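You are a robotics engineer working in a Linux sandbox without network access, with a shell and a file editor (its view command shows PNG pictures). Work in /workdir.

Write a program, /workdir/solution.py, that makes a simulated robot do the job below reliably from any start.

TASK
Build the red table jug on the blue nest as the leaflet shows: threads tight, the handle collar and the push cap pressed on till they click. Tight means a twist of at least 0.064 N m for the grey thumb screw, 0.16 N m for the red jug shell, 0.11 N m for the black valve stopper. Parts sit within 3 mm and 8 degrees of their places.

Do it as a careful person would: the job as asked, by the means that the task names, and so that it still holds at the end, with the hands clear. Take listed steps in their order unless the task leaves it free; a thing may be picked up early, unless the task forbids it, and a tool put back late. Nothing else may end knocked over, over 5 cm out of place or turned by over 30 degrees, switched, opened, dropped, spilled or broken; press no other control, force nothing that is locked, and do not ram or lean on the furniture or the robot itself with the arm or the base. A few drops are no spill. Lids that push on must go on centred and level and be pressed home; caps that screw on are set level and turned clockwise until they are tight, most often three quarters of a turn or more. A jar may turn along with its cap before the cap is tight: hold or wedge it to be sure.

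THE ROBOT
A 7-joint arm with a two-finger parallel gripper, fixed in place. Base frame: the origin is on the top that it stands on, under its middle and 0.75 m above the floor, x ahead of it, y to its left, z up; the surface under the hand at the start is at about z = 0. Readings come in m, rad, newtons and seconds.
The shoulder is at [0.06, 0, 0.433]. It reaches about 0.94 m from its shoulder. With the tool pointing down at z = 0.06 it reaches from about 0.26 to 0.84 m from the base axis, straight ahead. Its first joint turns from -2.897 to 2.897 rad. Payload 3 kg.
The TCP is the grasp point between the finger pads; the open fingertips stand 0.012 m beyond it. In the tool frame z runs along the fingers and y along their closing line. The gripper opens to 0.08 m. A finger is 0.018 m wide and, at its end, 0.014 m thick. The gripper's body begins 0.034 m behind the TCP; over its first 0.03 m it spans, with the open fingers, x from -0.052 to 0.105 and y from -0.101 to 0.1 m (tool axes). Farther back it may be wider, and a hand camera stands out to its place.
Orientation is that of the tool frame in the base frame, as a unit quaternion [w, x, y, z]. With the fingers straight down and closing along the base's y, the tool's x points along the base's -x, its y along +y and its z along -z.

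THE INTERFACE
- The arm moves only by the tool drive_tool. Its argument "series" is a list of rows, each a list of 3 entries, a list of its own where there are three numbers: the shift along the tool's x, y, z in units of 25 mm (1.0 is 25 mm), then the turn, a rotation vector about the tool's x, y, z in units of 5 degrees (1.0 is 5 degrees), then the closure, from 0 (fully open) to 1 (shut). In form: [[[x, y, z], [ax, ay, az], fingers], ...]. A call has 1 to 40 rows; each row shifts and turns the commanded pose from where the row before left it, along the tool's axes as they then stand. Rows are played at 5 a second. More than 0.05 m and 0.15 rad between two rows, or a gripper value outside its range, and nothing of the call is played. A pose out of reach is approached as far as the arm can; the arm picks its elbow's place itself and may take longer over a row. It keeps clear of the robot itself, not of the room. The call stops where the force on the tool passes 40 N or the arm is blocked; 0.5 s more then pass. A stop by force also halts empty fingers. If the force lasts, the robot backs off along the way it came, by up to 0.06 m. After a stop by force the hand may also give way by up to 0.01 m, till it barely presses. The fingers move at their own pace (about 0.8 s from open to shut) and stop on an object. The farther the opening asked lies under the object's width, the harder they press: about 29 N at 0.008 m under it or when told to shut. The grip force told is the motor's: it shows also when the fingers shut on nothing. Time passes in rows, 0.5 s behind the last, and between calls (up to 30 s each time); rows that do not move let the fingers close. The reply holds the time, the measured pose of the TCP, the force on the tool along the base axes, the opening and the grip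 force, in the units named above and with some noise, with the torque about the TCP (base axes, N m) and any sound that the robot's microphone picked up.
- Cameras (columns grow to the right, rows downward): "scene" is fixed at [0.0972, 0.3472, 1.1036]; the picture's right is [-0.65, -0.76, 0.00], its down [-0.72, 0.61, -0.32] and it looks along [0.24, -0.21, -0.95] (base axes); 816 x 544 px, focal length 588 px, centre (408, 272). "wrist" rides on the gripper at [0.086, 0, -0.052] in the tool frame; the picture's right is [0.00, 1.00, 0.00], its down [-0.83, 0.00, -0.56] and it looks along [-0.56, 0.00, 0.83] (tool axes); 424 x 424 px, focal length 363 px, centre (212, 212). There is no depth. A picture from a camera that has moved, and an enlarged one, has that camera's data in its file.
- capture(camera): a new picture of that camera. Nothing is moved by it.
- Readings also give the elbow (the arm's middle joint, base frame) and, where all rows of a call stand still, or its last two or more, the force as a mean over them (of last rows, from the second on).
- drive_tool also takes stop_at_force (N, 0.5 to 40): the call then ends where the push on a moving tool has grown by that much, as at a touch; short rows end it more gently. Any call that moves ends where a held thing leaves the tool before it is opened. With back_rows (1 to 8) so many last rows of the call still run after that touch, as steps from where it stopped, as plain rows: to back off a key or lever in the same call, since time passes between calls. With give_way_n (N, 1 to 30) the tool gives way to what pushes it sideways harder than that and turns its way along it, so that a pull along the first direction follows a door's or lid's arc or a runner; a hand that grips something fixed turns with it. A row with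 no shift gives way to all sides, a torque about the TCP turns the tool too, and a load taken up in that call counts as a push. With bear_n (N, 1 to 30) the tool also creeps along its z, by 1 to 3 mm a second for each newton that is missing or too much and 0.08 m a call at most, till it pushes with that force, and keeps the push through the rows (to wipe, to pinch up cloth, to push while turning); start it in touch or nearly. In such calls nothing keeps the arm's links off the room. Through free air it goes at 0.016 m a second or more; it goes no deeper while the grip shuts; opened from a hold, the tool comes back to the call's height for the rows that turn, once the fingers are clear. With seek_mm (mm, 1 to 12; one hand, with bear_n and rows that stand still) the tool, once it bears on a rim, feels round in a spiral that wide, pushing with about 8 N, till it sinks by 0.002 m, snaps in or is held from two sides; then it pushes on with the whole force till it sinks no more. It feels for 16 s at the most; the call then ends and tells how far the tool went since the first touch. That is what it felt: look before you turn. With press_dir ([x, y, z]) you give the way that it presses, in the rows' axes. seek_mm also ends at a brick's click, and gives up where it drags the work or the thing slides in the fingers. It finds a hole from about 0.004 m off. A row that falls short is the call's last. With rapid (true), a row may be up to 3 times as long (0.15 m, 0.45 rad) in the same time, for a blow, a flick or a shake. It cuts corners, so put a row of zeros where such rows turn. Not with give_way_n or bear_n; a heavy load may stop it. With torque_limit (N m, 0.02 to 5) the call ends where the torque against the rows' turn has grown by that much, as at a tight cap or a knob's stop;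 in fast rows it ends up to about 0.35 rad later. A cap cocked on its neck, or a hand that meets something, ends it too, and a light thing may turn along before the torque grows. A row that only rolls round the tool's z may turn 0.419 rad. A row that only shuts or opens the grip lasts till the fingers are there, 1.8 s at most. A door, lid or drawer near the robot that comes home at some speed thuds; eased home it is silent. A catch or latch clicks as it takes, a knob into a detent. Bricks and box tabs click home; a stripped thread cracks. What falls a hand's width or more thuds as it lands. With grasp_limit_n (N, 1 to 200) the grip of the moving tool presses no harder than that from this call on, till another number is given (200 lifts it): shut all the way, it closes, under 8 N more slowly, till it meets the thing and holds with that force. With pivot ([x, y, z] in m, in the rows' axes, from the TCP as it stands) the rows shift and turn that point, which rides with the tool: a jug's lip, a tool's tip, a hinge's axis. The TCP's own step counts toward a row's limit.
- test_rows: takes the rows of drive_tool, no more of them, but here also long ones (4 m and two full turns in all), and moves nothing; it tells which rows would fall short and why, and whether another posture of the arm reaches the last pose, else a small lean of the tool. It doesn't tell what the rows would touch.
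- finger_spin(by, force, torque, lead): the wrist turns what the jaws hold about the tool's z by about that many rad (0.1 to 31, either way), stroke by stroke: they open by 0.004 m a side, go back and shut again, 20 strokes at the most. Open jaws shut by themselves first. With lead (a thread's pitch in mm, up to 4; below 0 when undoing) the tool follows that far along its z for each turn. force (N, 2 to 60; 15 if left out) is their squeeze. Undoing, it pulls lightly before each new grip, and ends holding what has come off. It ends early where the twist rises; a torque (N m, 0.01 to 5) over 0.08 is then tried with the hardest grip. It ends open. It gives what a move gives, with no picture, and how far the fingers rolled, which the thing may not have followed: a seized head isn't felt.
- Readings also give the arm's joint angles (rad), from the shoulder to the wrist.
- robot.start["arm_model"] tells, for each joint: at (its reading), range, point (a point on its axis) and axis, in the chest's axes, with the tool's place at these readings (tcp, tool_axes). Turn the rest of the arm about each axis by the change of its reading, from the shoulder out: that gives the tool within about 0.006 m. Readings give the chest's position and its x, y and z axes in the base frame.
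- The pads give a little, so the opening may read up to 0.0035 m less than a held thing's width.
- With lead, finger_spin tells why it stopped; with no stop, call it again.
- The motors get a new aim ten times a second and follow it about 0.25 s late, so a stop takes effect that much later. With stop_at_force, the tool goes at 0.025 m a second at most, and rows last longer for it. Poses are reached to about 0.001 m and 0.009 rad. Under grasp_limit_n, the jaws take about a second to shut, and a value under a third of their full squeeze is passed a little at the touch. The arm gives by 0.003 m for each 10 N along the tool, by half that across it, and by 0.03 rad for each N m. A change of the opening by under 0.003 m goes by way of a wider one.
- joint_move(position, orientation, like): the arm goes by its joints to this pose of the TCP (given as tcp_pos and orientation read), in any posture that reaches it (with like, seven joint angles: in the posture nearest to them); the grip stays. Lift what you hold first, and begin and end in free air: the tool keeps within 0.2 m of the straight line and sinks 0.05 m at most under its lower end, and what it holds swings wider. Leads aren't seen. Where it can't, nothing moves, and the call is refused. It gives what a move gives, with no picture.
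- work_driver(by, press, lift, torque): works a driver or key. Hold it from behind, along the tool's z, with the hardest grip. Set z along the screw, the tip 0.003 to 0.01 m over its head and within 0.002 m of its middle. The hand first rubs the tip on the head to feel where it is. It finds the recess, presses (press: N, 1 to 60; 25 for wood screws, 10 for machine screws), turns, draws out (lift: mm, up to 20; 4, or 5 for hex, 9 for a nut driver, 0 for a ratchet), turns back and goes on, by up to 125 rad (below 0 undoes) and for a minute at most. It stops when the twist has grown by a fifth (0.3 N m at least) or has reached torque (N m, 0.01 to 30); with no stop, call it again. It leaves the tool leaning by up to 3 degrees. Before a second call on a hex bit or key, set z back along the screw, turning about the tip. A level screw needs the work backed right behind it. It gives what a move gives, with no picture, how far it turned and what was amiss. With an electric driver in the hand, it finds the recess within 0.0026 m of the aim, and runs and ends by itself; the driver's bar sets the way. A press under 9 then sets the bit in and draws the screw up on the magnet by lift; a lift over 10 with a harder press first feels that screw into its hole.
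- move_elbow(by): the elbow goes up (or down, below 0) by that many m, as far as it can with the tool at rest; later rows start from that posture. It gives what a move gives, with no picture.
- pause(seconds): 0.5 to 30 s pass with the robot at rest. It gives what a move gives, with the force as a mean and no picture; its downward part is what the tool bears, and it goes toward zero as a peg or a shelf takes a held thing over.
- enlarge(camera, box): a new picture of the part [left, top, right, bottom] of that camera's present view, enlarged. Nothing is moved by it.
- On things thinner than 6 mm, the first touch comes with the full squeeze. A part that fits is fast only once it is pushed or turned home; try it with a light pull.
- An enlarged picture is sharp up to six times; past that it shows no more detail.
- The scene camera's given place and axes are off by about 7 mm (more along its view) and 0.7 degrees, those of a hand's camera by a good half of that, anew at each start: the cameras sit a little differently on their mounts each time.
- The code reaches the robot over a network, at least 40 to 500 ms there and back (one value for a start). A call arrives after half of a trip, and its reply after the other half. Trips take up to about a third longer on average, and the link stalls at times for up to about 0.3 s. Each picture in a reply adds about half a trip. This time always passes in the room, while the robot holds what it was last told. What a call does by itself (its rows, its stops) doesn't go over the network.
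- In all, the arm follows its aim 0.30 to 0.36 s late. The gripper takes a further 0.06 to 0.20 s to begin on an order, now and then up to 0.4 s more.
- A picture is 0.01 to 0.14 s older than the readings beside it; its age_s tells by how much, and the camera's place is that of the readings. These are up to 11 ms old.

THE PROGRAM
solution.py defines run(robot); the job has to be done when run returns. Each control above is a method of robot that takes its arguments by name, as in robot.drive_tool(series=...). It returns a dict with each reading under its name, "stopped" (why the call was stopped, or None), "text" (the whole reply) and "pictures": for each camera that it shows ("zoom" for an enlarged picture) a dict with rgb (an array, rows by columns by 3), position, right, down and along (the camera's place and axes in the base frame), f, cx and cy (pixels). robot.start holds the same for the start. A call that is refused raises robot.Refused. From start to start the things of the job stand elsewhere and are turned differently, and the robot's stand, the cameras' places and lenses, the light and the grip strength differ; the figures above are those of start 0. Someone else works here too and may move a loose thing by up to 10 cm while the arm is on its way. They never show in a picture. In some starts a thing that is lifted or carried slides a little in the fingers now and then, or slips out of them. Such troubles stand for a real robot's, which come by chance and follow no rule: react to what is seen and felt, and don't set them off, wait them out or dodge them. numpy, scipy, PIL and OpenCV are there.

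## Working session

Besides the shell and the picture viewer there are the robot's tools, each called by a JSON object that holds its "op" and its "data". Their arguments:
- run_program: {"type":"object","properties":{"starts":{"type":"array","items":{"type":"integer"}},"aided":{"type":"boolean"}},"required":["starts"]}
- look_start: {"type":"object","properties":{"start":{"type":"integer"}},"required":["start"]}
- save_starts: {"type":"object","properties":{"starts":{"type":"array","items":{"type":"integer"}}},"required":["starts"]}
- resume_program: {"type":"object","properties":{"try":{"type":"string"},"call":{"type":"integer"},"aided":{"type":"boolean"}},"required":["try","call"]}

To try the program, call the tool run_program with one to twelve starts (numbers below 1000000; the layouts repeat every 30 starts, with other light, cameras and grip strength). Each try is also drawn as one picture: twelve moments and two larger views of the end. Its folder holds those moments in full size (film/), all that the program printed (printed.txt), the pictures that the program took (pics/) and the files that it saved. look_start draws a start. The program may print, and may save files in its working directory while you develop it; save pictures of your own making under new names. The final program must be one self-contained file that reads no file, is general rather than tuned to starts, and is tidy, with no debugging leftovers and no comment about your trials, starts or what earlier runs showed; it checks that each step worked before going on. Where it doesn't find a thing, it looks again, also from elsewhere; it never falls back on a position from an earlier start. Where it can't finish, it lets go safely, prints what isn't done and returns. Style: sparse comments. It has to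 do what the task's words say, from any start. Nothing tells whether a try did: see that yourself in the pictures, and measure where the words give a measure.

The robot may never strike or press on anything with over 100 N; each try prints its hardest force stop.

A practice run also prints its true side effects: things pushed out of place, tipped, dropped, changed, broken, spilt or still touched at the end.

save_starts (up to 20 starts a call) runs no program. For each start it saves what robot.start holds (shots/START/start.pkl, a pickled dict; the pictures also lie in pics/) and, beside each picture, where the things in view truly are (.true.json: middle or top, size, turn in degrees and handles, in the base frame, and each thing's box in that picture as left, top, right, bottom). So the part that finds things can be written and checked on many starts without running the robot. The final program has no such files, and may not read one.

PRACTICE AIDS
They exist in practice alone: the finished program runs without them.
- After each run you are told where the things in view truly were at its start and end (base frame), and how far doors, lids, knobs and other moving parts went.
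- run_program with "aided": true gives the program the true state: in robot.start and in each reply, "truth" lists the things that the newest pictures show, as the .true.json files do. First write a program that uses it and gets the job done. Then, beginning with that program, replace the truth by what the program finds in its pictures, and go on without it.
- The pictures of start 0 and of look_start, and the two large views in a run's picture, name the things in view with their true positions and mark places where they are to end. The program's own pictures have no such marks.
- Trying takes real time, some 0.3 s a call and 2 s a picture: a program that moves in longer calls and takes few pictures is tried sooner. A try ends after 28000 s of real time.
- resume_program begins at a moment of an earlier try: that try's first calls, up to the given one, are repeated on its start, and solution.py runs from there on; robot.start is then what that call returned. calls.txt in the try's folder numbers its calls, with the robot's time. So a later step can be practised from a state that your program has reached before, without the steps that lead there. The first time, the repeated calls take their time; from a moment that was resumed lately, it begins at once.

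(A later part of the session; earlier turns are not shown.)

```bash
cd /workdir; ls; wc -l src/*.py dev/*.py; cat dev/build.sh
```

```text
dev
pics
runs
shots
solution.py
src
start0
view
   213 src/a_core.py
   153 src/b_shapes.py
   137 src/c_vision.py
    50 src/d_parts.py
   120 src/e_plan.py
   112 src/f_eyes.py
    39 src/h_survey.py
   117 dev/asm.py
    37 dev/cal0.py
    45 dev/cal4.py
    34 dev/col.py
    43 dev/dims.py
     8 dev/draw.py
    43 dev/ex.py
    14 dev/hand.py
   836 dev/jug.py
    19 dev/leaf.py
    43 dev/lib0.py
    13 dev/mont.py
    11 dev/sheet.py
     9 dev/t1.py
    11 dev/tab.py
    23 dev/top.py
  2130 total
#!/bin/bash
cd /workdir; python3 - <<'P'
import glob
open('dev/jug.py','w').write('\n\n'.join(open(f).read().rstrip('\n')+'\n' for f in sorted(glob.glob('src/*.py'))))
P
```

```bash
cd /workdir; cat src/a_core.py src/b_shapes.py
```

```text
"""Builds the table jug on its nest, following the leaflet."""
from functools import cached_property

import cv2
import numpy as np
from scipy import ndimage, optimize
from scipy.spatial.transform import Rotation

MM = 0.001
UP = np.array([0.0, 0.0, 1.0])
TAU = 2 * np.pi


class Trouble(Exception):
    """A step didn't work."""


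class NoWay(Trouble):
    """There is no room for a move."""


# ---------------------------------------------------------------- geometry

def turn(vector):
    return cv2.Rodrigues(np.asarray(vector, float))[0]


def turn_of(matrix):
    return Rotation.from_matrix(matrix).as_rotvec()


def yawed(angle):
    return turn(UP * angle)


def unit(v):
    return v / np.maximum(np.linalg.norm(v, axis=-1, keepdims=True), 1e-12)


def wrap(angle, period=TAU):
    return (angle + period / 2) % period - period / 2


def heading(v):
    return np.arctan2(v[1], v[0])


def spoke(angle):
    return np.stack([np.cos(angle), np.sin(angle), np.zeros_like(angle)], -1)


def pointing(yaw, lean=0.0):
    """Tool axes: fingers down, the camera looking toward yaw, leant about the closing line."""
    return yawed(yaw) @ np.diag([-1.0, 1.0, -1.0]) @ turn([0, lean, 0])


class Pose:
    def __init__(self, p=(0, 0, 0), R=None):
        self.p = np.array(p, float)
        self.R = np.eye(3) if R is None else np.array(R, float)

    def __matmul__(self, other):
        if isinstance(other, Pose):
            return Pose(self.p + self.R @ other.p, self.R @ other.R)
        return np.asarray(other, float) @ self.R.T + self.p

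    def inverse(self):
        return Pose(-self.R.T @ self.p, self.R.T)

    def shifted(self, by):
        return Pose(self.p + by, self.R)

    def raised(self, by):
        return self.shifted(UP * by)

    def backed(self, by):
        return self.shifted(-self.R[:, 2] * by)

    def toward(self, other, share):
        return Pose(self.p + share * (other.p - self.p), self.R @ turn(share * turn_of(self.R.T @ other.R)))

    def gap(self, other):
        return np.linalg.norm(self.p - other.p), np.linalg.norm(turn_of(self.R.T @ other.R))

    @property
    def tilt(self):
        return np.arccos(np.clip(self.R[2, 2], -1, 1))


# ---------------------------------------------------------------- the arm

CAMERA_LEAN = np.arctan2(0.5617, 0.8273)
MOUNT = Pose([0.086, 0, -0.0525], turn([0, -CAMERA_LEAN, 0]) @ turn([0, 0, np.pi / 2]))


class Kinematics:
    def __init__(self, start):
        model, chest = start["arm_model"], np.array(start["chest position"])
        self.at = np.array(model["at"])
        self.low, self.high = np.array(model["range"]).T
        self.points = np.array(model["point"]) + chest
        self.axes = unit(np.array(model["axis"]))
        self.tool = Pose(np.array(model["tcp"]) + chest, np.array(model["tool_axes"]).T)

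    def forward(self, q):
        """The tool's pose, and a point and the axis of each joint."""
        R, p = np.eye(3), np.zeros(3)
        points, axes = np.empty((7, 3)), np.empty((7, 3))
        for i, (point, axis) in enumerate(zip(self.points, self.axes)):
            points[i], axes[i] = R @ point + p, R @ axis
            R = R @ turn(axis * (q[i] - self.at[i]))
            p = points[i] - R @ point
        return Pose(p, R) @ self.tool, points, axes

    def follow(self, goal, q, margin=0.06):
        """Joint angles near q that reach the goal with the elbow up, or None."""
        low, high = self.low + margin, self.high - margin
        low[3] = 0.55
        q = np.clip(q, low, high)
        stiffness = np.array([1, 1, 4, 1, 1, 1, 1.0])
        for _ in range(40):
            tool, points, axes = self.forward(q)
            miss = np.r_[goal.p - tool.p, 0.3 * cv2.Rodrigues(goal.R @ tool.R.T)[0].ravel()]
            if np.abs(miss).max() < 3e-4:
                return q
            arms = tool.p - points
            jacobian = np.vstack([np.cross(axes, arms).T, 0.3 * axes.T])
            give = 1 / stiffness
            for _ in range(2):
                step = give * (jacobian.T @ np.linalg.solve(jacobian * give @ jacobian.T + 2e-4 * np.eye(6), miss))
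                give = np.where(((q <= low) & (step < 0)) | ((q >= high) & (step > 0)), 0, give)
            q = np.clip(q + step * min(1, 0.5 / np.abs(step).max()), low, high)
        return None

    def solve(self, goal):
        wrist = goal.p - 0.21 * goal.R[:, 2] - self.points[0]
        if np.linalg.norm(wrist) > 0.83:
            return None
        q = np.array([heading(wrist), 0.2, 0, 2.2, 0, 0.75, 0])
        frame = self.forward(q)[0].R
        swing = np.cross(frame[:, 2], goal.R[:, 2])
        swing = turn(unit(swing) * np.arccos(np.clip(frame[:, 2] @ goal.R[:, 2], -1, 1)))
        middle = (self.low[6] + self.high[6]) / 2
        q[6] = middle + wrap(heading((swing @ frame).T @ goal.R[:, 0]) - middle)
        return self.follow(goal, q)


class Arm:
    def __init__(self, robot):
        self.robot = robot
        self.kinematics = Kinematics(robot.start)
        self.bias = np.zeros(3)
        self.closure = 0.0
        self.note(robot.start)

    def note(self, reply):
        w, x, y, z = reply["orientation"]
        self.reply = reply
        self.pose = Pose(np.array(reply["tcp_pos"]) - self.bias, Rotation.from_quat([x, y, z, w]).as_matrix())
        self.joints = np.array(reply["joint angles"])
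        self.width = reply["grip_width"]
        self.force = np.array(reply.get("mean force", reply["wrist_force"]))
        return reply

    def drive(self, rows, **options):
        for first in range(0, len(rows), 40):
            reply = self.note(self.robot.drive_tool(series=rows[first:first + 40], **options))
            if reply["stopped"]:
                break
        return reply

    def row(self, shift=(0, 0, 0), spin=(0, 0, 0)):
        return [(np.array(shift) / 0.025).tolist(), (np.degrees(spin) / 5).tolist(), self.closure]

    def rows(self, start, goal, step):
        length, angle = start.gap(goal)
        count = max(1, int(np.ceil(max(length / step, angle / min(0.14, 6 * step)))))
        spin = turn_of(start.R.T @ goal.R) / count
        return [self.row(start.toward(goal, i / count).R.T @ (goal.p - start.p) / count, spin) for i in range(count)]

    def rows_along(self, poses):
        rows, last = [], poses[0]
        for pose, following in zip(poses[1:], poses[2:] + [None]):
            if following is None or np.any(np.array(last.gap(following)) > (0.048, 0.14)):
                rows, last = rows + self.rows(last, pose, 0.048), pose
        return rows

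    def glide(self, *goals, step=0.03, **options):
        legs = zip((self.pose,) + goals, goals)
        return self.drive([row for start, goal in legs for row in self.rows(start, goal, step)], **options)

    def settle(self, goal, within=0.4 * MM):
        for _ in range(4):
            length, angle = self.pose.gap(goal)
            if length < within and angle < 0.006:
                break
            self.glide(goal)

    def jump(self, goal, joints):
        x, y, z, w = Rotation.from_matrix(goal.R).as_quat().tolist()
        return self.note(self.robot.joint_move(position=(goal.p + self.bias).tolist(), orientation=[w, x, y, z],
                                               like=joints.tolist()))

    def open_to(self, width):
        self.closure = float(np.clip(1 - width / 0.08, 0, 1))
        return self.drive([self.row()])

    def grip(self, force=200):
        self.closure = 1.0
        return self.drive([self.row()] * 2, grasp_limit_n=force)

    def rest(self, seconds=0.5):
        return self.note(self.robot.pause(seconds=seconds))
# ---------------------------------------------------------------- shapes (made in mm, kept in m)

def circle(radius, height, count=48, centre=(0, 0)):
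    angles = (np.arange(count) + 0.5) * TAU / count
    return radius * spoke(angles) + [*centre, height], spoke(angles + np.pi / 2)


def segment(a, b, spacing=2 * MM):
    count = int(np.clip(np.linalg.norm(b - a) / spacing, 1, 24))
    shares = (np.arange(count)[:, None] + 0.5) / count
    return a + shares * (b - a), np.tile(unit(b - a), (count, 1))


def joined(pieces):
    pieces = list(pieces) or [(np.zeros((0, 3)), np.zeros((0, 3)))]
    return tuple(np.concatenate(column) for column in zip(*pieces))


class Lathe:
    """A turned body, from its (radius, height) section listed anticlockwise."""
    CELL, BORDER = 0.25 * MM, 10 * MM

    def __init__(self, *section, plain=()):
        self.section = np.array(section, float) * MM
        self.radius, self.top = self.section.max(0)
        self.bottom = self.section[:, 1].min()
        self.plain = plain
        self.low, self.high = np.array([[-self.radius, -self.radius, self.bottom], [self.radius, self.radius, self.top]])
        cells = (self.section - [0, self.bottom - self.BORDER]) / self.CELL
        solid = np.zeros((cells.max(0)[::-1] + self.BORDER / self.CELL).astype(int), np.uint8)
        cv2.fillPoly(solid, [np.round(cells * 16).astype(np.int32)], 1, shift=4)
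        inside = ndimage.distance_transform_edt(solid)
        self.field = (ndimage.distance_transform_edt(1 - solid) - np.maximum(inside - 1, 0)) * self.CELL

    def distance(self, points):
        place = np.stack([points[..., 2] - self.bottom + self.BORDER, np.hypot(points[..., 0], points[..., 1])]) / self.CELL
        cell = [np.clip(np.rint(x), 0, n - 1).astype(int) for x, n in zip(place, self.field.shape)]
        return self.field[cell[0], cell[1]] + np.hypot(place[0] - cell[0], place[1] - cell[1]) * self.CELL

    def edges(self, eye):
        ahead = np.roll(self.section, -1, 0)
        normals = unit(ahead - self.section)[:, ::-1] * [1, -1]
        reach, bearing = max(np.hypot(*eye[:2]), 1e-6), heading(eye)
        pieces = []
        for i, ((r, z), (r2, z2), normal) in enumerate(zip(self.section, ahead, normals)):
            before = normals[i - 1]
            if r > 0:
                points, tangents = circle(r, z, int(np.clip(TAU * r / (1.5 * MM), 24, 96)))
                sight = np.stack([((eye - points)[:, :2] * points[:, :2]).sum(1) / r, eye[2] - points[:, 2]], 1)
                keep = (sight @ before > 0) != (sight @ normal > 0)
                if before @ normal < 0.85 and i not in self.plain:
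                    keep |= sight @ normal > 0
                pieces.append((points[keep], tangents[keep]))
            if abs(normal[0]) > 0.05 and max(r, r2) > 0:
                grazing = (r - (eye[2] - z) * normal[1] / normal[0]) / reach
                if abs(grazing) < 1 and normal[0] > 0:
                    for side in spoke(bearing + np.arccos(grazing) * np.array([-1, 1])):
                        pieces.append(segment(r * side + z * UP, r2 * side + z2 * UP, 1.5 * MM))
        return joined(pieces)


class Block:
    """A box with rounded edges; only the rim of its top counts as an edge to look for."""

    def __init__(self, low, high, bevel=0.0):
        self.low, self.high, self.bevel = np.array(low) * MM, np.array(high) * MM, bevel * MM

    def distance(self, points):
        beyond = np.maximum(self.low - points, points - self.high) + self.bevel
        return np.linalg.norm(np.maximum(beyond, 0), axis=-1) + np.minimum(beyond.max(-1), 0) - self.bevel

    def edges(self, eye):
        (x0, y0, _), (x1, y1, z) = self.low + self.bevel, self.high - self.bevel
        corners = np.array([[x0, y0, z], [x1, y0, z], [x1, y1, z], [x0, y1, z]])
        points, tangents = joined(segment(a, b, 1.2 * MM) for a, b in zip(corners, np.roll(corners, -1, 0)))
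        if not self.bevel:
            return points, tangents
        outward = np.cross(tangents, UP)
        limb = unit(np.cross(tangents, eye - points))
        keep = ((eye - points) * outward).sum(1) < 0
        return (points + self.bevel * limb)[keep], tangents[keep]


class Rod:
    """A bent rod through knots (x, y, z, radius)."""

    def __init__(self, *knots):
        knots = np.array(knots, float) * MM
        self.knots, self.radii = knots[:, :3], knots[:, 3]
        self.low, self.high = (self.knots - knots[:, 3:]).min(0), (self.knots + knots[:, 3:]).max(0)

    def distance(self, points):
        nearest = np.full(points.shape[:-1], np.inf)
        for a, b, ra, rb in zip(self.knots, self.knots[1:], self.radii, self.radii[1:]):
            share = np.clip((points - a) @ (b - a) / ((b - a) @ (b - a)), 0, 1)
            nearest = np.minimum(nearest, np.linalg.norm(points - a - share[..., None] * (b - a), axis=-1) - ra - share * (rb - ra))
        return nearest

    def edges(self, eye):
        pieces = []
        for a, b, ra, rb in zip(self.knots, self.knots[1:], self.radii, self.radii[1:]):
            across = unit(np.cross(b - a, eye - a))
            pieces += [segment(a + side * ra * across, b + side * rb * across) for side in (-1, 1)]
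        return joined(pieces)


class Marks:
    """Edges that belong to no solid."""

    def __init__(self, *pieces):
        self.pieces = joined(pieces)
        self.low, self.high = self.pieces[0].min(0), self.pieces[0].max(0)

    def distance(self, points):
        return np.full(points.shape[:-1], np.inf)

    def edges(self, eye):
        return self.pieces


class Shape:
    def __init__(self, *solids):
        self.solids = solids
        self.low, self.high = np.min([s.low for s in solids], 0), np.max([s.high for s in solids], 0)
        self.middle, self.span = (self.low + self.high) / 2, np.linalg.norm(self.high - self.low) / 2

    @cached_property
    def skin(self):
        """Points spread over the surface."""
        points = np.random.default_rng(0).uniform(self.low, self.high, (1200, 3))
        step = 0.5 * MM * np.eye(3)
        for _ in range(3):
            slope = unit(self.distance(points[:, None] + step) - self.distance(points[:, None] - step))
            points -= slope * self.distance(points)[:, None]
        points = points[np.abs(self.distance(points)) < 0.3 * MM]
        chosen, gaps = [0], np.full(len(points), np.inf)
        while len(chosen) < 160:
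            gaps = np.minimum(gaps, np.linalg.norm(points - points[chosen[-1]], axis=1))
            chosen.append(gaps.argmax())
        return points[chosen]

    def distance(self, points):
        return np.min([solid.distance(points) for solid in self.solids], 0)

    def hides(self, points, eye):
        steps = np.r_[1:12:1.0, 12:60:1.5, 60:150:3.0] * MM
        rays = points[:, None] + steps[:, None] * unit(eye - points)[:, None]
        return (self.distance(rays) < -0.2 * MM).any(1)

    def edges(self, eye):
        points, tangents = joined(solid.edges(eye) for solid in self.solids)
        seen = ~self.hides(points, eye)
        return points[seen], tangents[seen]
```

```bash
cd /workdir; cat src/c_vision.py src/d_parts.py
```

```text
# ---------------------------------------------------------------- pictures

def ramp(value, low, high):
    return np.clip((value - low) / (high - low), 0, 1)


class View:
    def __init__(self, picture, correction=Pose()):
        axes = np.stack([picture["right"], picture["down"], picture["along"]], 1)
        self.given = Pose(picture["position"], Rotation.from_matrix(axes).as_matrix())
        self.camera = self.given @ correction
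        self.focal, self.centre = picture["f"], np.array([picture["cx"], picture["cy"]]) - 0.5
        self.rgb = np.asarray(picture["rgb"], np.float32)
        self.tones = np.log(cv2.GaussianBlur(self.rgb, (0, 0), 0.7) + 20)
        self.size = np.array(self.rgb.shape[1::-1])

    @property
    def tool(self):
        return self.given @ MOUNT.inverse()

    @cached_property
    def tints(self):
        """Redness, blueness and lightness, each against those of the green mat."""
        red, green, blue = np.moveaxis(self.tones, -1, 0)
        tints = np.stack([red - green, blue - green, green])
        mat = (tints[0] < -0.3) & (tints[1] < -0.12)
        usual = np.median(tints[:, mat], 1) if mat.mean() > 0.03 else np.array([-0.54, -0.33, 4.7])
        return (tints - usual[:, None, None]).astype(np.float32)

    @cached_property
    def colours(self):
        """For each colour, how well each pixel fits it (0 to 1)."""
        red, blue, light = self.tints
        return {"blue": ramp(blue - red, -0.24, -0.15) * ramp(blue - red, 0.45, 0.25) * ramp(blue, 0.2, 0.3)}

    def plan(self, colour, points):
        """The colour's fit at these points, and whether they are in view."""
        pixels = self.project(points)
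        seen = self.shows(pixels)
        return sample(self.colours[colour], pixels) * seen, seen

    def project(self, points, camera=None):
        camera = camera or self.camera
        local = (points - camera.p) @ camera.R
        return self.centre + self.focal * local[..., :2] / np.maximum(local[..., 2:], 1e-3)

    def ground(self, pixels, height=0.0):
        local = (np.asarray(pixels, float) - self.centre) / self.focal
        rays = np.concatenate([local, np.ones_like(local[..., :1])], -1) @ self.camera.R.T
        return self.camera.p + rays * (height - self.camera.p[2]) / np.minimum(rays[..., 2:], -1e-3)

    def shows(self, pixels, border=2):
        return ((pixels >= border) & (pixels < self.size - border)).all(-1)

    def grain(self, point):
        """The size of a pixel at this point."""
        return np.linalg.norm(point - self.camera.p) / self.focal


def sample(image, pixels):
    pixels = pixels.astype(np.float32)
    return cv2.remap(image, pixels[..., 0], pixels[..., 1], cv2.INTER_LINEAR, borderMode=cv2.BORDER_REPLICATE)


class Trace:
    """A shape's edges in one view, and the steps in tone found across each of them."""

    def __init__(self, view, shape, pose, reach, camera=None, screens=()):
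        camera = camera or view.camera
        points, tangents = shape.edges(pose.inverse() @ camera.p)
        pixels = view.project(pose @ points, camera)
        along = view.project(pose @ (points + 0.1 * MM * tangents), camera) - pixels
        keep = view.shows(pixels, 3)
        for screen, place in screens:
            keep &= ~screen.hides(place.inverse() @ (pose @ points), place.inverse() @ camera.p)
        self.view, self.points, self.pixels = view, points[keep], pixels[keep]
        along = unit(along[keep])
        self.normals = along[:, ::-1] * [1, -1]
        self.grain = np.linalg.norm(pose.p - camera.p) / view.focal
        half = int(reach / self.grain) + 4
        self.offsets = np.arange(-half, half + 0.1, 0.5)
        self.strength = np.zeros((len(self.points), len(self.offsets)))
        self.peaks = np.full(self.strength.shape, np.inf)
        if len(self.points):
            self.scan(along)

    def scan(self, along):
        line = self.pixels[:, None] + self.offsets[:, None] * self.normals[:, None]
        tones = sum(sample(self.view.tones, line + s * along[:, None]) for s in (-1.5, 0, 1.5)) / 3
        slope = np.zeros_like(self.strength)
        slope[:, 2:-2] = np.linalg.norm(tones[:, 4:] - tones[:, :-4], axis=-1)
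        left, right = np.roll(slope, 1, 1), np.roll(slope, -1, 1)
        peak = (slope > left) & (slope >= right) & (slope > 0.04) & (left > 0) & (right > 0)
        fine = 0.25 * (right - left) / np.maximum(2 * slope - left - right, 1e-9)
        self.peaks = np.where(peak, self.offsets + fine, np.inf)
        self.strength = np.where(peak, slope ** 2 / (slope ** 2 + 0.12 ** 2), 0)

    def moved(self, pose, camera=None):
        return ((self.view.project(pose @ self.points, camera) - self.pixels) * self.normals).sum(1)

    def pull(self, moved, width):
        """For each edge point: how far off its likeliest step lies, and how much that counts."""
        misses = self.peaks - moved[:, None]
        weights = self.strength * np.exp(-0.5 * (misses / width) ** 2)
        rows, best = np.arange(len(moved)), weights.argmax(1)
        weight = weights[rows, best]
        return np.where(weight > 0, misses[rows, best], 0), weight


def align(traces, place, values, reach, prior):
    """Moves the values till the edges lie on the steps. place(values, view) gives (pose, camera)."""
    values, prior = np.array(values, float), np.array(prior, float)
    start = values.copy()
    nudges = np.diag(prior * 1e-3)
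    slopes = [np.stack([t.moved(*place(values + n, t.view)) - t.moved(*place(values, t.view)) for n in nudges], 1) * 1e3
              for t in traces]
    for width in np.geomspace(reach / 2, 0.15 * MM, 10):
        normal, push, weights = np.eye(len(values)), (start - values) / prior, []
        for trace, slope in zip(traces, slopes):
            spread = max(width / trace.grain, 0.8)
            miss, weight = trace.pull(trace.moved(*place(values, trace.view)), spread)
            normal += slope.T * weight @ slope / (2 * spread) ** 2
            push += slope.T @ (weight * miss) / (2 * spread) ** 2
            weights.append(weight)
        values += prior * np.linalg.solve(normal, push)
    weights = np.concatenate(weights)
    return values, weights.mean() if len(weights) > 20 else 0.0


def fit(views, shape, place, prior, reach=2 * MM, screens=(), rounds=2):
    """Fits a shape to the views; returns the values and the share of its edges that were found."""
    values = np.zeros(len(prior))
    for _ in range(rounds):
        traces = [Trace(view, shape, place(values, view)[0], reach, place(values, view)[1], screens) for view in views]
        values, score = align(traces, place, values, reach, prior)
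        reach = max(reach / 2.5, 0.6 * MM)
    return values, score
# ---------------------------------------------------------------- the jug and the bench (mm)

class Part:
    """seat: height of its foot in the jug. grip: (height, width) of the hold. entry: how far it slides in."""

    def __init__(self, name, colour, seat, entry, grip, *solids):
        self.name, self.colour, self.shape = name, colour, Shape(*solids)
        self.seat, self.entry = seat * MM, entry * MM
        self.grip, self.width = np.array(grip) * MM


FOOT = Part("jug foot", "black", 12, 6, (24, 31),
            Lathe((0, 0), (43, 0), (46, 12), (46, 16), (44, 16), (44, 25), (43, 26.4), (41, 26.4), (41, 3), (15.5, 3),
                  (15.5, 24), (10.4, 24), (10.4, 12), (0, 12)),
            Block((-16.5, -16.5, 0), (16.5, 16.5, 10)))
SCREW = Part("thumb screw", "grey", 25.3, 11, (25, 31),
             Lathe((0, 0), (8.6, 0), (8.6, 9.5), (15.9, 9.5), (15.9, 20.5), (5, 20.5), (5, 24), (4, 25), (0, 25)))
CUSHION = Part("cushion", "brown", 45.8, 5, (19, 57),
               Lathe((5.6, 0), (28.5, 0), (28.5, 19.4), (26.1, 19.4), (26.1, 6), (5.6, 6)))
LINER = Part("glass liner", "grey", 51.5, 14, (108, 37),
             Lathe((0, 0), (25.8, 0), (25.8, 11), (34, 30), (35.5, 50), (34.5, 70), (28, 84), (18.5, 92), (18.5, 112.2),
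                   (14.4, 112.2), (14.4, 80), (0, 80)))
GASKET = Part("neck gasket", "white", 155.5, 8.5, (15, 44),
              Lathe((19, 0), (22.1, 0), (22.1, 9.6), (21.1, 10.6), (14.4, 10.6), (14.4, 8), (19, 8)))
SHELL = Part("jug shell", "red", 28.3, 138, (138, 51),
             Lathe((44.5, 0), (46, 0), (48.5, 25), (48.3, 50), (45.5, 80), (40.7, 102), (31.1, 121.6), (25.6, 121.6),
                   (25.6, 142.7), (14.5, 142.7), (14.5, 138), (23, 138), (23, 119), (38, 100), (44.5, 50)))
RING = Part("trim ring", "gold", 150, 21, (14.5, 59), Lathe((26.4, 0), (29.5, 0), (29.5, 9), (26.4, 9)))
STRAINER = Part("tea strainer", "grey", 135.6, 36, (49, 36.4),
                Lathe((0, 0), (13, 0), (13, 35.4), (18.2, 35.4), (18.2, 45.2), (16.8, 45.2), (16.8, 37.4), (12, 37.4),
                      (12, 2), (0, 2)))
COLLAR = Part("handle collar", "black", 159, 22, (26, 59),
              Lathe((27, 0), (29.5, 0), (29.5, 34.8), (18.8, 34.8), (18.8, 14.6), (27, 14.6), plain=(5,)),
              Rod((-28, 0, 22.7, 5.7), (-45, 0, 29.5, 5.7), (-67, 0, 19, 5.7), (-76, 0, -6.4, 5.7), (-76, 0, -42, 5.7),
                  (-71, 0, -68.5, 5.7)),
              Rod((29, 5.5, 31, 5.5), (49.4, 2, 34.8, 1.7)), Rod((29, -5.5, 31, 5.5), (49.4, -2, 34.8, 1.7)))
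STOPPER = Part("valve stopper", "black", 184, 10, (25, 48.4),
               Lathe((4.5, 0), (16.6, 0), (16.6, 10.2), (24.2, 10.2), (24.2, 22.3), (9.6, 22.3), (9.6, 28), (7.7, 28),
                     (7.7, 22), (4.5, 22)))
PIN = Part("valve pin", "yellow", 188, 24, (36, 14),
           Lathe((0, 0), (4, 0), (4, 18.2), (7, 18.2), (7, 29.3), (6, 30.3), (0, 30.3)))
CAP = Part("push cap", "red", 207, 12, (18, 28.8), Lathe((0, 0), (14.4, 0), (14.4, 16.3), (12.9, 17.8), (0, 17.8)))
PARTS = FOOT, SCREW, CUSHION, LINER, GASKET, SHELL, RING, STRAINER, COLLAR, STOPPER, PIN, CAP

BOLTS = np.array([(x, y, 16.3) for x in (-53, 53) for y in (-53, 53)]) * MM
NEST = Shape(Block((-65, -65, 0), (65, 65, 12), 2), Block((-11, -11, 0), (11, 11, 18)),
             Marks(*[circle(4.85 * MM, z, 18, (x, y)) for x, y, z in BOLTS]))
POST = Shape(Lathe((0, 0), (25, 0), (25, 95), (0, 95)), Block((-42, -42, 0), (42, 42, 8)))
STAND = Shape(Block((-190, -130, 0), (145, 220, 100)), Rod((50, 0, 100, 100), (60, 0, 430, 90)),
              Rod((-150, 170, 0, 35), (-150, 170, 1500, 35)))
```

```bash
cd /workdir; cat src/e_plan.py src/f_eyes.py src/h_survey.py
```

```text
# ---------------------------------------------------------------- room and paths

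def crust(low, high, spacing=15):
    """Points on the faces of a box."""
    axes = [np.linspace(a, b, int(np.ceil((b - a) / spacing)) + 1) for a, b in zip(low, high)]
    points = np.stack(np.meshgrid(*axes), -1).reshape(-1, 3)
    return points[((points == low) | (points == high)).any(1)] * MM


PALM = np.vstack([crust((-22, -103, -115), (22, 103, -37)), crust((-53, -17, -88), (-29, 17, -48)),
                  crust((76, -14, -88), (111, 14, -52)), crust((28, -10, -108), (90, 10, -88)),
                  crust((-45, -45, -160), (45, 45, -115), 30), crust((-20, -92, -160), (20, -45, -120), 25)])
FINGER = np.vstack([crust((-9, 0, -9), (9, 14.5, 12), 7), crust((-10, 2, -22), (10, 20, -14), 10),
                    crust((-10, 2, -37), (10, 26, -30), 12)])
FAR = 40 * MM


def fingers(width):
    one = FINGER + [0, width / 2, 0]
    return np.vstack([one, one * [1, -1, 1]])


def hand(width):
    return np.vstack([fingers(width), PALM])


def spread(poses, points):
    """The points as each of the poses places them."""
    return np.array([pose @ points for pose in poses])


class Room:
    """Where things are, as far as known."""

    def __init__(self):
        self.things = {"stand": (STAND, Pose())}
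        self.floor = 0.0

    def distance(self, points, skip=(), far=FAR):
        nearest = np.full(points.shape[:-1], far)
        for name, (shape, pose) in self.things.items():
            if name not in skip:
                local = (points - pose.p) @ pose.R
                close = ((local > shape.low - far) & (local < shape.high + far)).all(-1)
                if close.any():
                    nearest[close] = np.minimum(nearest[close], shape.distance(local[close]))
        return nearest

    def clearance(self, points, skip=()):
        return np.minimum(self.distance(points, skip), points[..., 2] - self.floor).min(-1)


class Mover:
    """Moves the hand, with what it holds, through the room."""

    def __init__(self, arm, room):
        self.arm, self.room, self.kinematics = arm, room, arm.kinematics
        self.load = np.zeros((0, 3))

    def outline(self):
        return np.vstack([hand(self.arm.width), self.load])

    def forearm_clearance(self, joints):
        elbow, wrist, _, flange = self.kinematics.forward(joints)[1][3:]
        points = np.vstack([np.linspace(elbow, wrist, 7), flange])
        return (self.room.distance(points, ("stand",), 0.12) - 0.075).min()

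    def posture(self, goal):
        joints = self.kinematics.solve(goal)
        return joints if joints is not None and self.forearm_clearance(joints) > 0 else None

    def above(self, pose, height):
        """The pose lifted to a height, drawn in or out as far as the arm needs."""
        outward = spoke(heading(pose.p - self.kinematics.points[0]))
        for shift in (0, -0.02, 0.04, -0.05, 0.08, -0.1, -0.16):
            lifted = pose.raised(max(height - pose.p[2], 0)).shifted(shift * outward)
            joints = self.kinematics.solve(lifted)
            if joints is not None:
                return lifted, joints
        return None

    def sweep(self, start, goal):
        """The poses on the way by the joints from one (pose, joints) to another, and the forearm's clearance."""
        count = int(np.abs(goal[1] - start[1]).max() / 0.04) + 2
        joints = np.linspace(start[1], goal[1], count)
        poses = [start[0]] + [self.kinematics.forward(q)[0] for q in joints[1:-1]] + [goal[0]]
        return poses, min(self.forearm_clearance(q) for q in joints[::3])

    def route(self, goal, margin=18 * MM):
        """Legs that lead to the goal, no higher than they need be."""
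        start, outline = self.arm.pose, self.outline()
        ends = self.room.clearance(spread([start, goal], outline)).min()
        best = None
        for height in np.r_[0, np.arange(min(start.p[2], goal.p[2]) + 0.03, 0.6, 0.035)]:
            first, last = self.above(start, height), self.above(goal, height)
            if first is None or last is None:
                continue
            across, forearm = self.sweep(first, last)
            legs = [line(start, first[0]), across, line(last[0], goal)]
            slack = min(self.room.clearance(spread(across, outline)).min() - margin, forearm,
                        self.room.clearance(spread(legs[0] + legs[2], outline)).min() - min(ends - 1.5 * MM, 5 * MM))
            if best is None or slack > best[0] + 2 * MM:
                best = slack, legs
            if slack >= 0:
                return legs
        if best is None or best[0] < -margin:
            raise NoWay("no free way")
        return best[1]

    def travel(self, goal):
        arm, rows = self.arm, []
        for leg in self.route(goal):
            if max(leg[0].gap(leg[-1])) > 1e-4:
                rows += [arm.row()] * bool(rows) + arm.rows_along(leg)
        if rows and arm.drive(rows)["stopped"]:
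            raise Trouble("stopped on the way: " + arm.reply["stopped"])


def line(start, goal):
    return [start.toward(goal, share) for share in np.linspace(0, 1, int(start.gap(goal)[0] / 0.012) + 2)]
# ---------------------------------------------------------------- looking

def grid(centre, half, cell, height):
    steps = np.arange(-round(half / cell), round(half / cell) + 1) * cell
    x, y = np.meshgrid(centre[0] + steps, centre[1] + steps, indexing="ij")
    return np.stack([x, y, np.full_like(x, height)], -1)


def disc(outer, cell, inner=-1.0):
    radii = np.linalg.norm(grid((0, 0), outer, cell, 0), axis=-1)
    kernel = ((radii <= outer) & (radii > inner)).astype(np.float32)
    return kernel / kernel.sum()


def smeared(image, kernel):
    return cv2.filter2D(image.astype(np.float32), -1, kernel, borderType=cv2.BORDER_CONSTANT)


def peak(scores):
    return np.unravel_index(np.argmax(scores), scores.shape)


class Eyes:
    def __init__(self, mover):
        self.mover, self.arm, self.robot = mover, mover.arm, mover.arm.robot
        self.lens = View(self.robot.start["pictures"]["wrist"])
        self.correction = Pose()

    def scene(self):
        return View(self.robot.capture(camera="scene")["pictures"]["scene"])

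    def shoot(self, point=None, size=None):
        """A picture from the hand, enlarged to a field of this size round the point."""
        if size is not None:
            camera, limit = self.arm.pose @ MOUNT @ self.correction, self.lens.size.min()
            half = self.lens.focal * size / 2 / np.linalg.norm(point - camera.p)
            if half < 0.45 * limit:
                middle = np.clip(self.lens.project(point, camera), half, limit - half)
                reply = self.robot.enlarge(camera="wrist", box=np.r_[middle - half, middle + half].tolist())
                return View(reply["pictures"]["zoom"], self.correction)
        return View(self.robot.capture(camera="wrist")["pictures"]["wrist"], self.correction)

    def aim(self, point, distance, yaw=None, lean=0.0, stray=np.pi, skip=()):
        """Moves the camera to see the point, from as near the given side and slant as is free."""
        mover, present = self.mover, heading(-self.arm.pose.R[:, 0])
        wishes = [(abs(swing) * (0.3 if yaw is None else 1) + 2 * abs(slant - lean) + 5 * extra, swing, slant, extra)
                  for swing in np.arange(-7, 9) * TAU / 16 if abs(swing) <= stray
                  for slant in lean + np.array([0, -0.2, 0.2, -0.4, 0.4, -0.6]) if -0.45 < slant < 0.65
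                  for extra in (0, 0.06, 0.14)]
        outline = mover.outline()
        for _, swing, slant, extra in sorted(wishes):
            axes = pointing((present if yaw is None else yaw) + swing, slant)
            pose = Pose(point - axes @ (MOUNT @ [0, 0, distance + extra]), axes)
            sight = np.linspace(pose @ MOUNT.p, point + 0.03 * unit(pose @ MOUNT.p - point), 40)
            if (mover.room.clearance(pose @ outline) > 20 * MM and mover.room.distance(sight, skip).min() > 0
                    and mover.posture(pose) is not None):
                try:
                    mover.travel(pose)
                    return True
                except NoWay:
                    continue
        return False


# ---------------------------------------------------------------- the nest and the camera's mount

def spot_nest(views):
    """The likeliest place of the nest, and how much of it looks blue."""
    cell = 5 * MM
    points = grid((0.3, 0), 0.7, cell, 12 * MM)
    points[np.linalg.norm(points, axis=-1) > 0.8] = 0
    blue = np.max([view.plan("blue", points)[0] for view in views], 0)
    scores = smeared(blue, disc(0.065, cell)) - smeared(blue, disc(0.14, cell, 0.1))
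    return points[peak(scores)] * [1, 1, 0], scores.max()


def match_nest(view, near):
    """The nest's pose from its bolts and boss in one view, and how well they match."""
    points, field = grid(near, 0.135, MM, 16.5 * MM), grid((0, 0), 0.09, MM, 16.3 * MM)
    blue = view.plan("blue", points)[0].astype(np.float32)
    found = []
    for yaw in np.radians(np.arange(0, 90, 2)):
        local = field @ yawed(yaw)
        square = np.abs(local[..., :2]).max(-1)
        studs = (np.linalg.norm(local[..., None, :] - BOLTS, axis=-1).min(-1) < 4.5 * MM, square < 10 * MM)
        plate = (square < 62 * MM) & ~studs[0] & ~studs[1]
        pattern = plate / plate.sum() - sum(0.5 * stud / stud.sum() for stud in studs)
        scores = cv2.matchTemplate(blue, pattern.astype(np.float32), cv2.TM_CCORR)
        found.append((scores.max(), yaw, points[90:, 90:][peak(scores)]))
    score, yaw, place = max(found, key=lambda f: f[0])
    return Pose(place * [1, 1, 0], yawed(yaw)), score


def calibrate(views, nest, correction, matches=()):
    """Finds the nest's pose and the camera's true seat on the hand together."""
    def place(values, view):
        return (Pose(nest.p + values[:3], nest.R @ yawed(values[3])),
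                view.given @ correction @ Pose(values[4:7], turn(values[7:])))

    def misses(values):
        rows = [values / prior]
        for view, match in matches:
            pose, camera = place(values, view)
            match = match @ Pose(R=yawed(np.pi / 2 * np.round(heading(match.R.T @ nest.R[:, 0]) / (np.pi / 2))))
            rows.append((view.project(pose @ BOLTS, camera) - view.project(match @ BOLTS)).ravel())
        return np.concatenate(rows)

    prior = np.array([0.01, 0.01, 0.002, 0.03] + [0.005] * 3 + [0.01] * 3)
    rough = optimize.least_squares(misses, np.zeros(10), loss="soft_l1", x_scale=prior).x
    values, score = fit(views, NEST, lambda v, view: place(rough + v, view), prior, 3 * MM, rounds=3)
    pose, camera = place(rough + values, views[0])
    return pose, views[0].given.inverse() @ camera, score
# ---------------------------------------------------------------- the first look round

class Survey:
    def __init__(self, eyes):
        self.eyes, self.mover, self.arm, self.room = eyes, eyes.mover, eyes.arm, eyes.mover.room
        self.views = []
        self.nest = None

    def find_nest(self):
        """Finds the nest from high above, where nothing stands in the way."""
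        arm, eyes = self.arm, self.eyes
        views = [View(picture) for picture in arm.robot.start["pictures"].values()]
        self.room.things["camera"] = Shape(Block((-60, -60, -60), (60, 60, 60), 30)), views[0].camera
        arm.glide(arm.pose.raised(max(0.34 - arm.pose.p[2], 0)))
        self.room.floor = 0.28
        for bearing in (None, 0.0, 0.9, -0.9, 1.7, -1.7):
            if bearing is not None:
                self.mover.travel(Pose(0.38 * spoke(np.array(bearing)) + 0.4 * UP, pointing(bearing, 0.2)))
                views = views[-4:] + [eyes.shoot(), eyes.scene()]
            near, score = spot_nest(views)
            if score > (0.85 if bearing is None else 0.6) and eyes.aim(near, 0.44, heading(near), 0.2):
                self.nest, score = match_nest(eyes.shoot(), near)
                print('nest',self.nest.p,score)
                if score > 0.45:
                    return
        raise Trouble("the nest wasn't found")

    def circle_nest(self):
        eyes, centre = self.eyes, self.nest.p
        for side in np.linspace(-1.9, 3.4, 7):
            if eyes.aim(centre, 0.48, heading(centre) + side, 0.0, stray=0.4):
                self.views.append(eyes.shoot())
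        matches = [(view, *match_nest(view, centre)) for view in self.views]
        print([round(m[2],2) for m in matches])
        matches = [(view, pose) for view, pose, score in matches if score > 0.4]
        self.nest, eyes.correction, score = calibrate(self.views, self.nest, eyes.correction, matches)
        print('cal',self.nest.p,heading(self.nest.R[:,0]),eyes.correction.p,turn_of(eyes.correction.R),score)
        for view in self.views:
            view.camera = view.given @ eyes.correction
```

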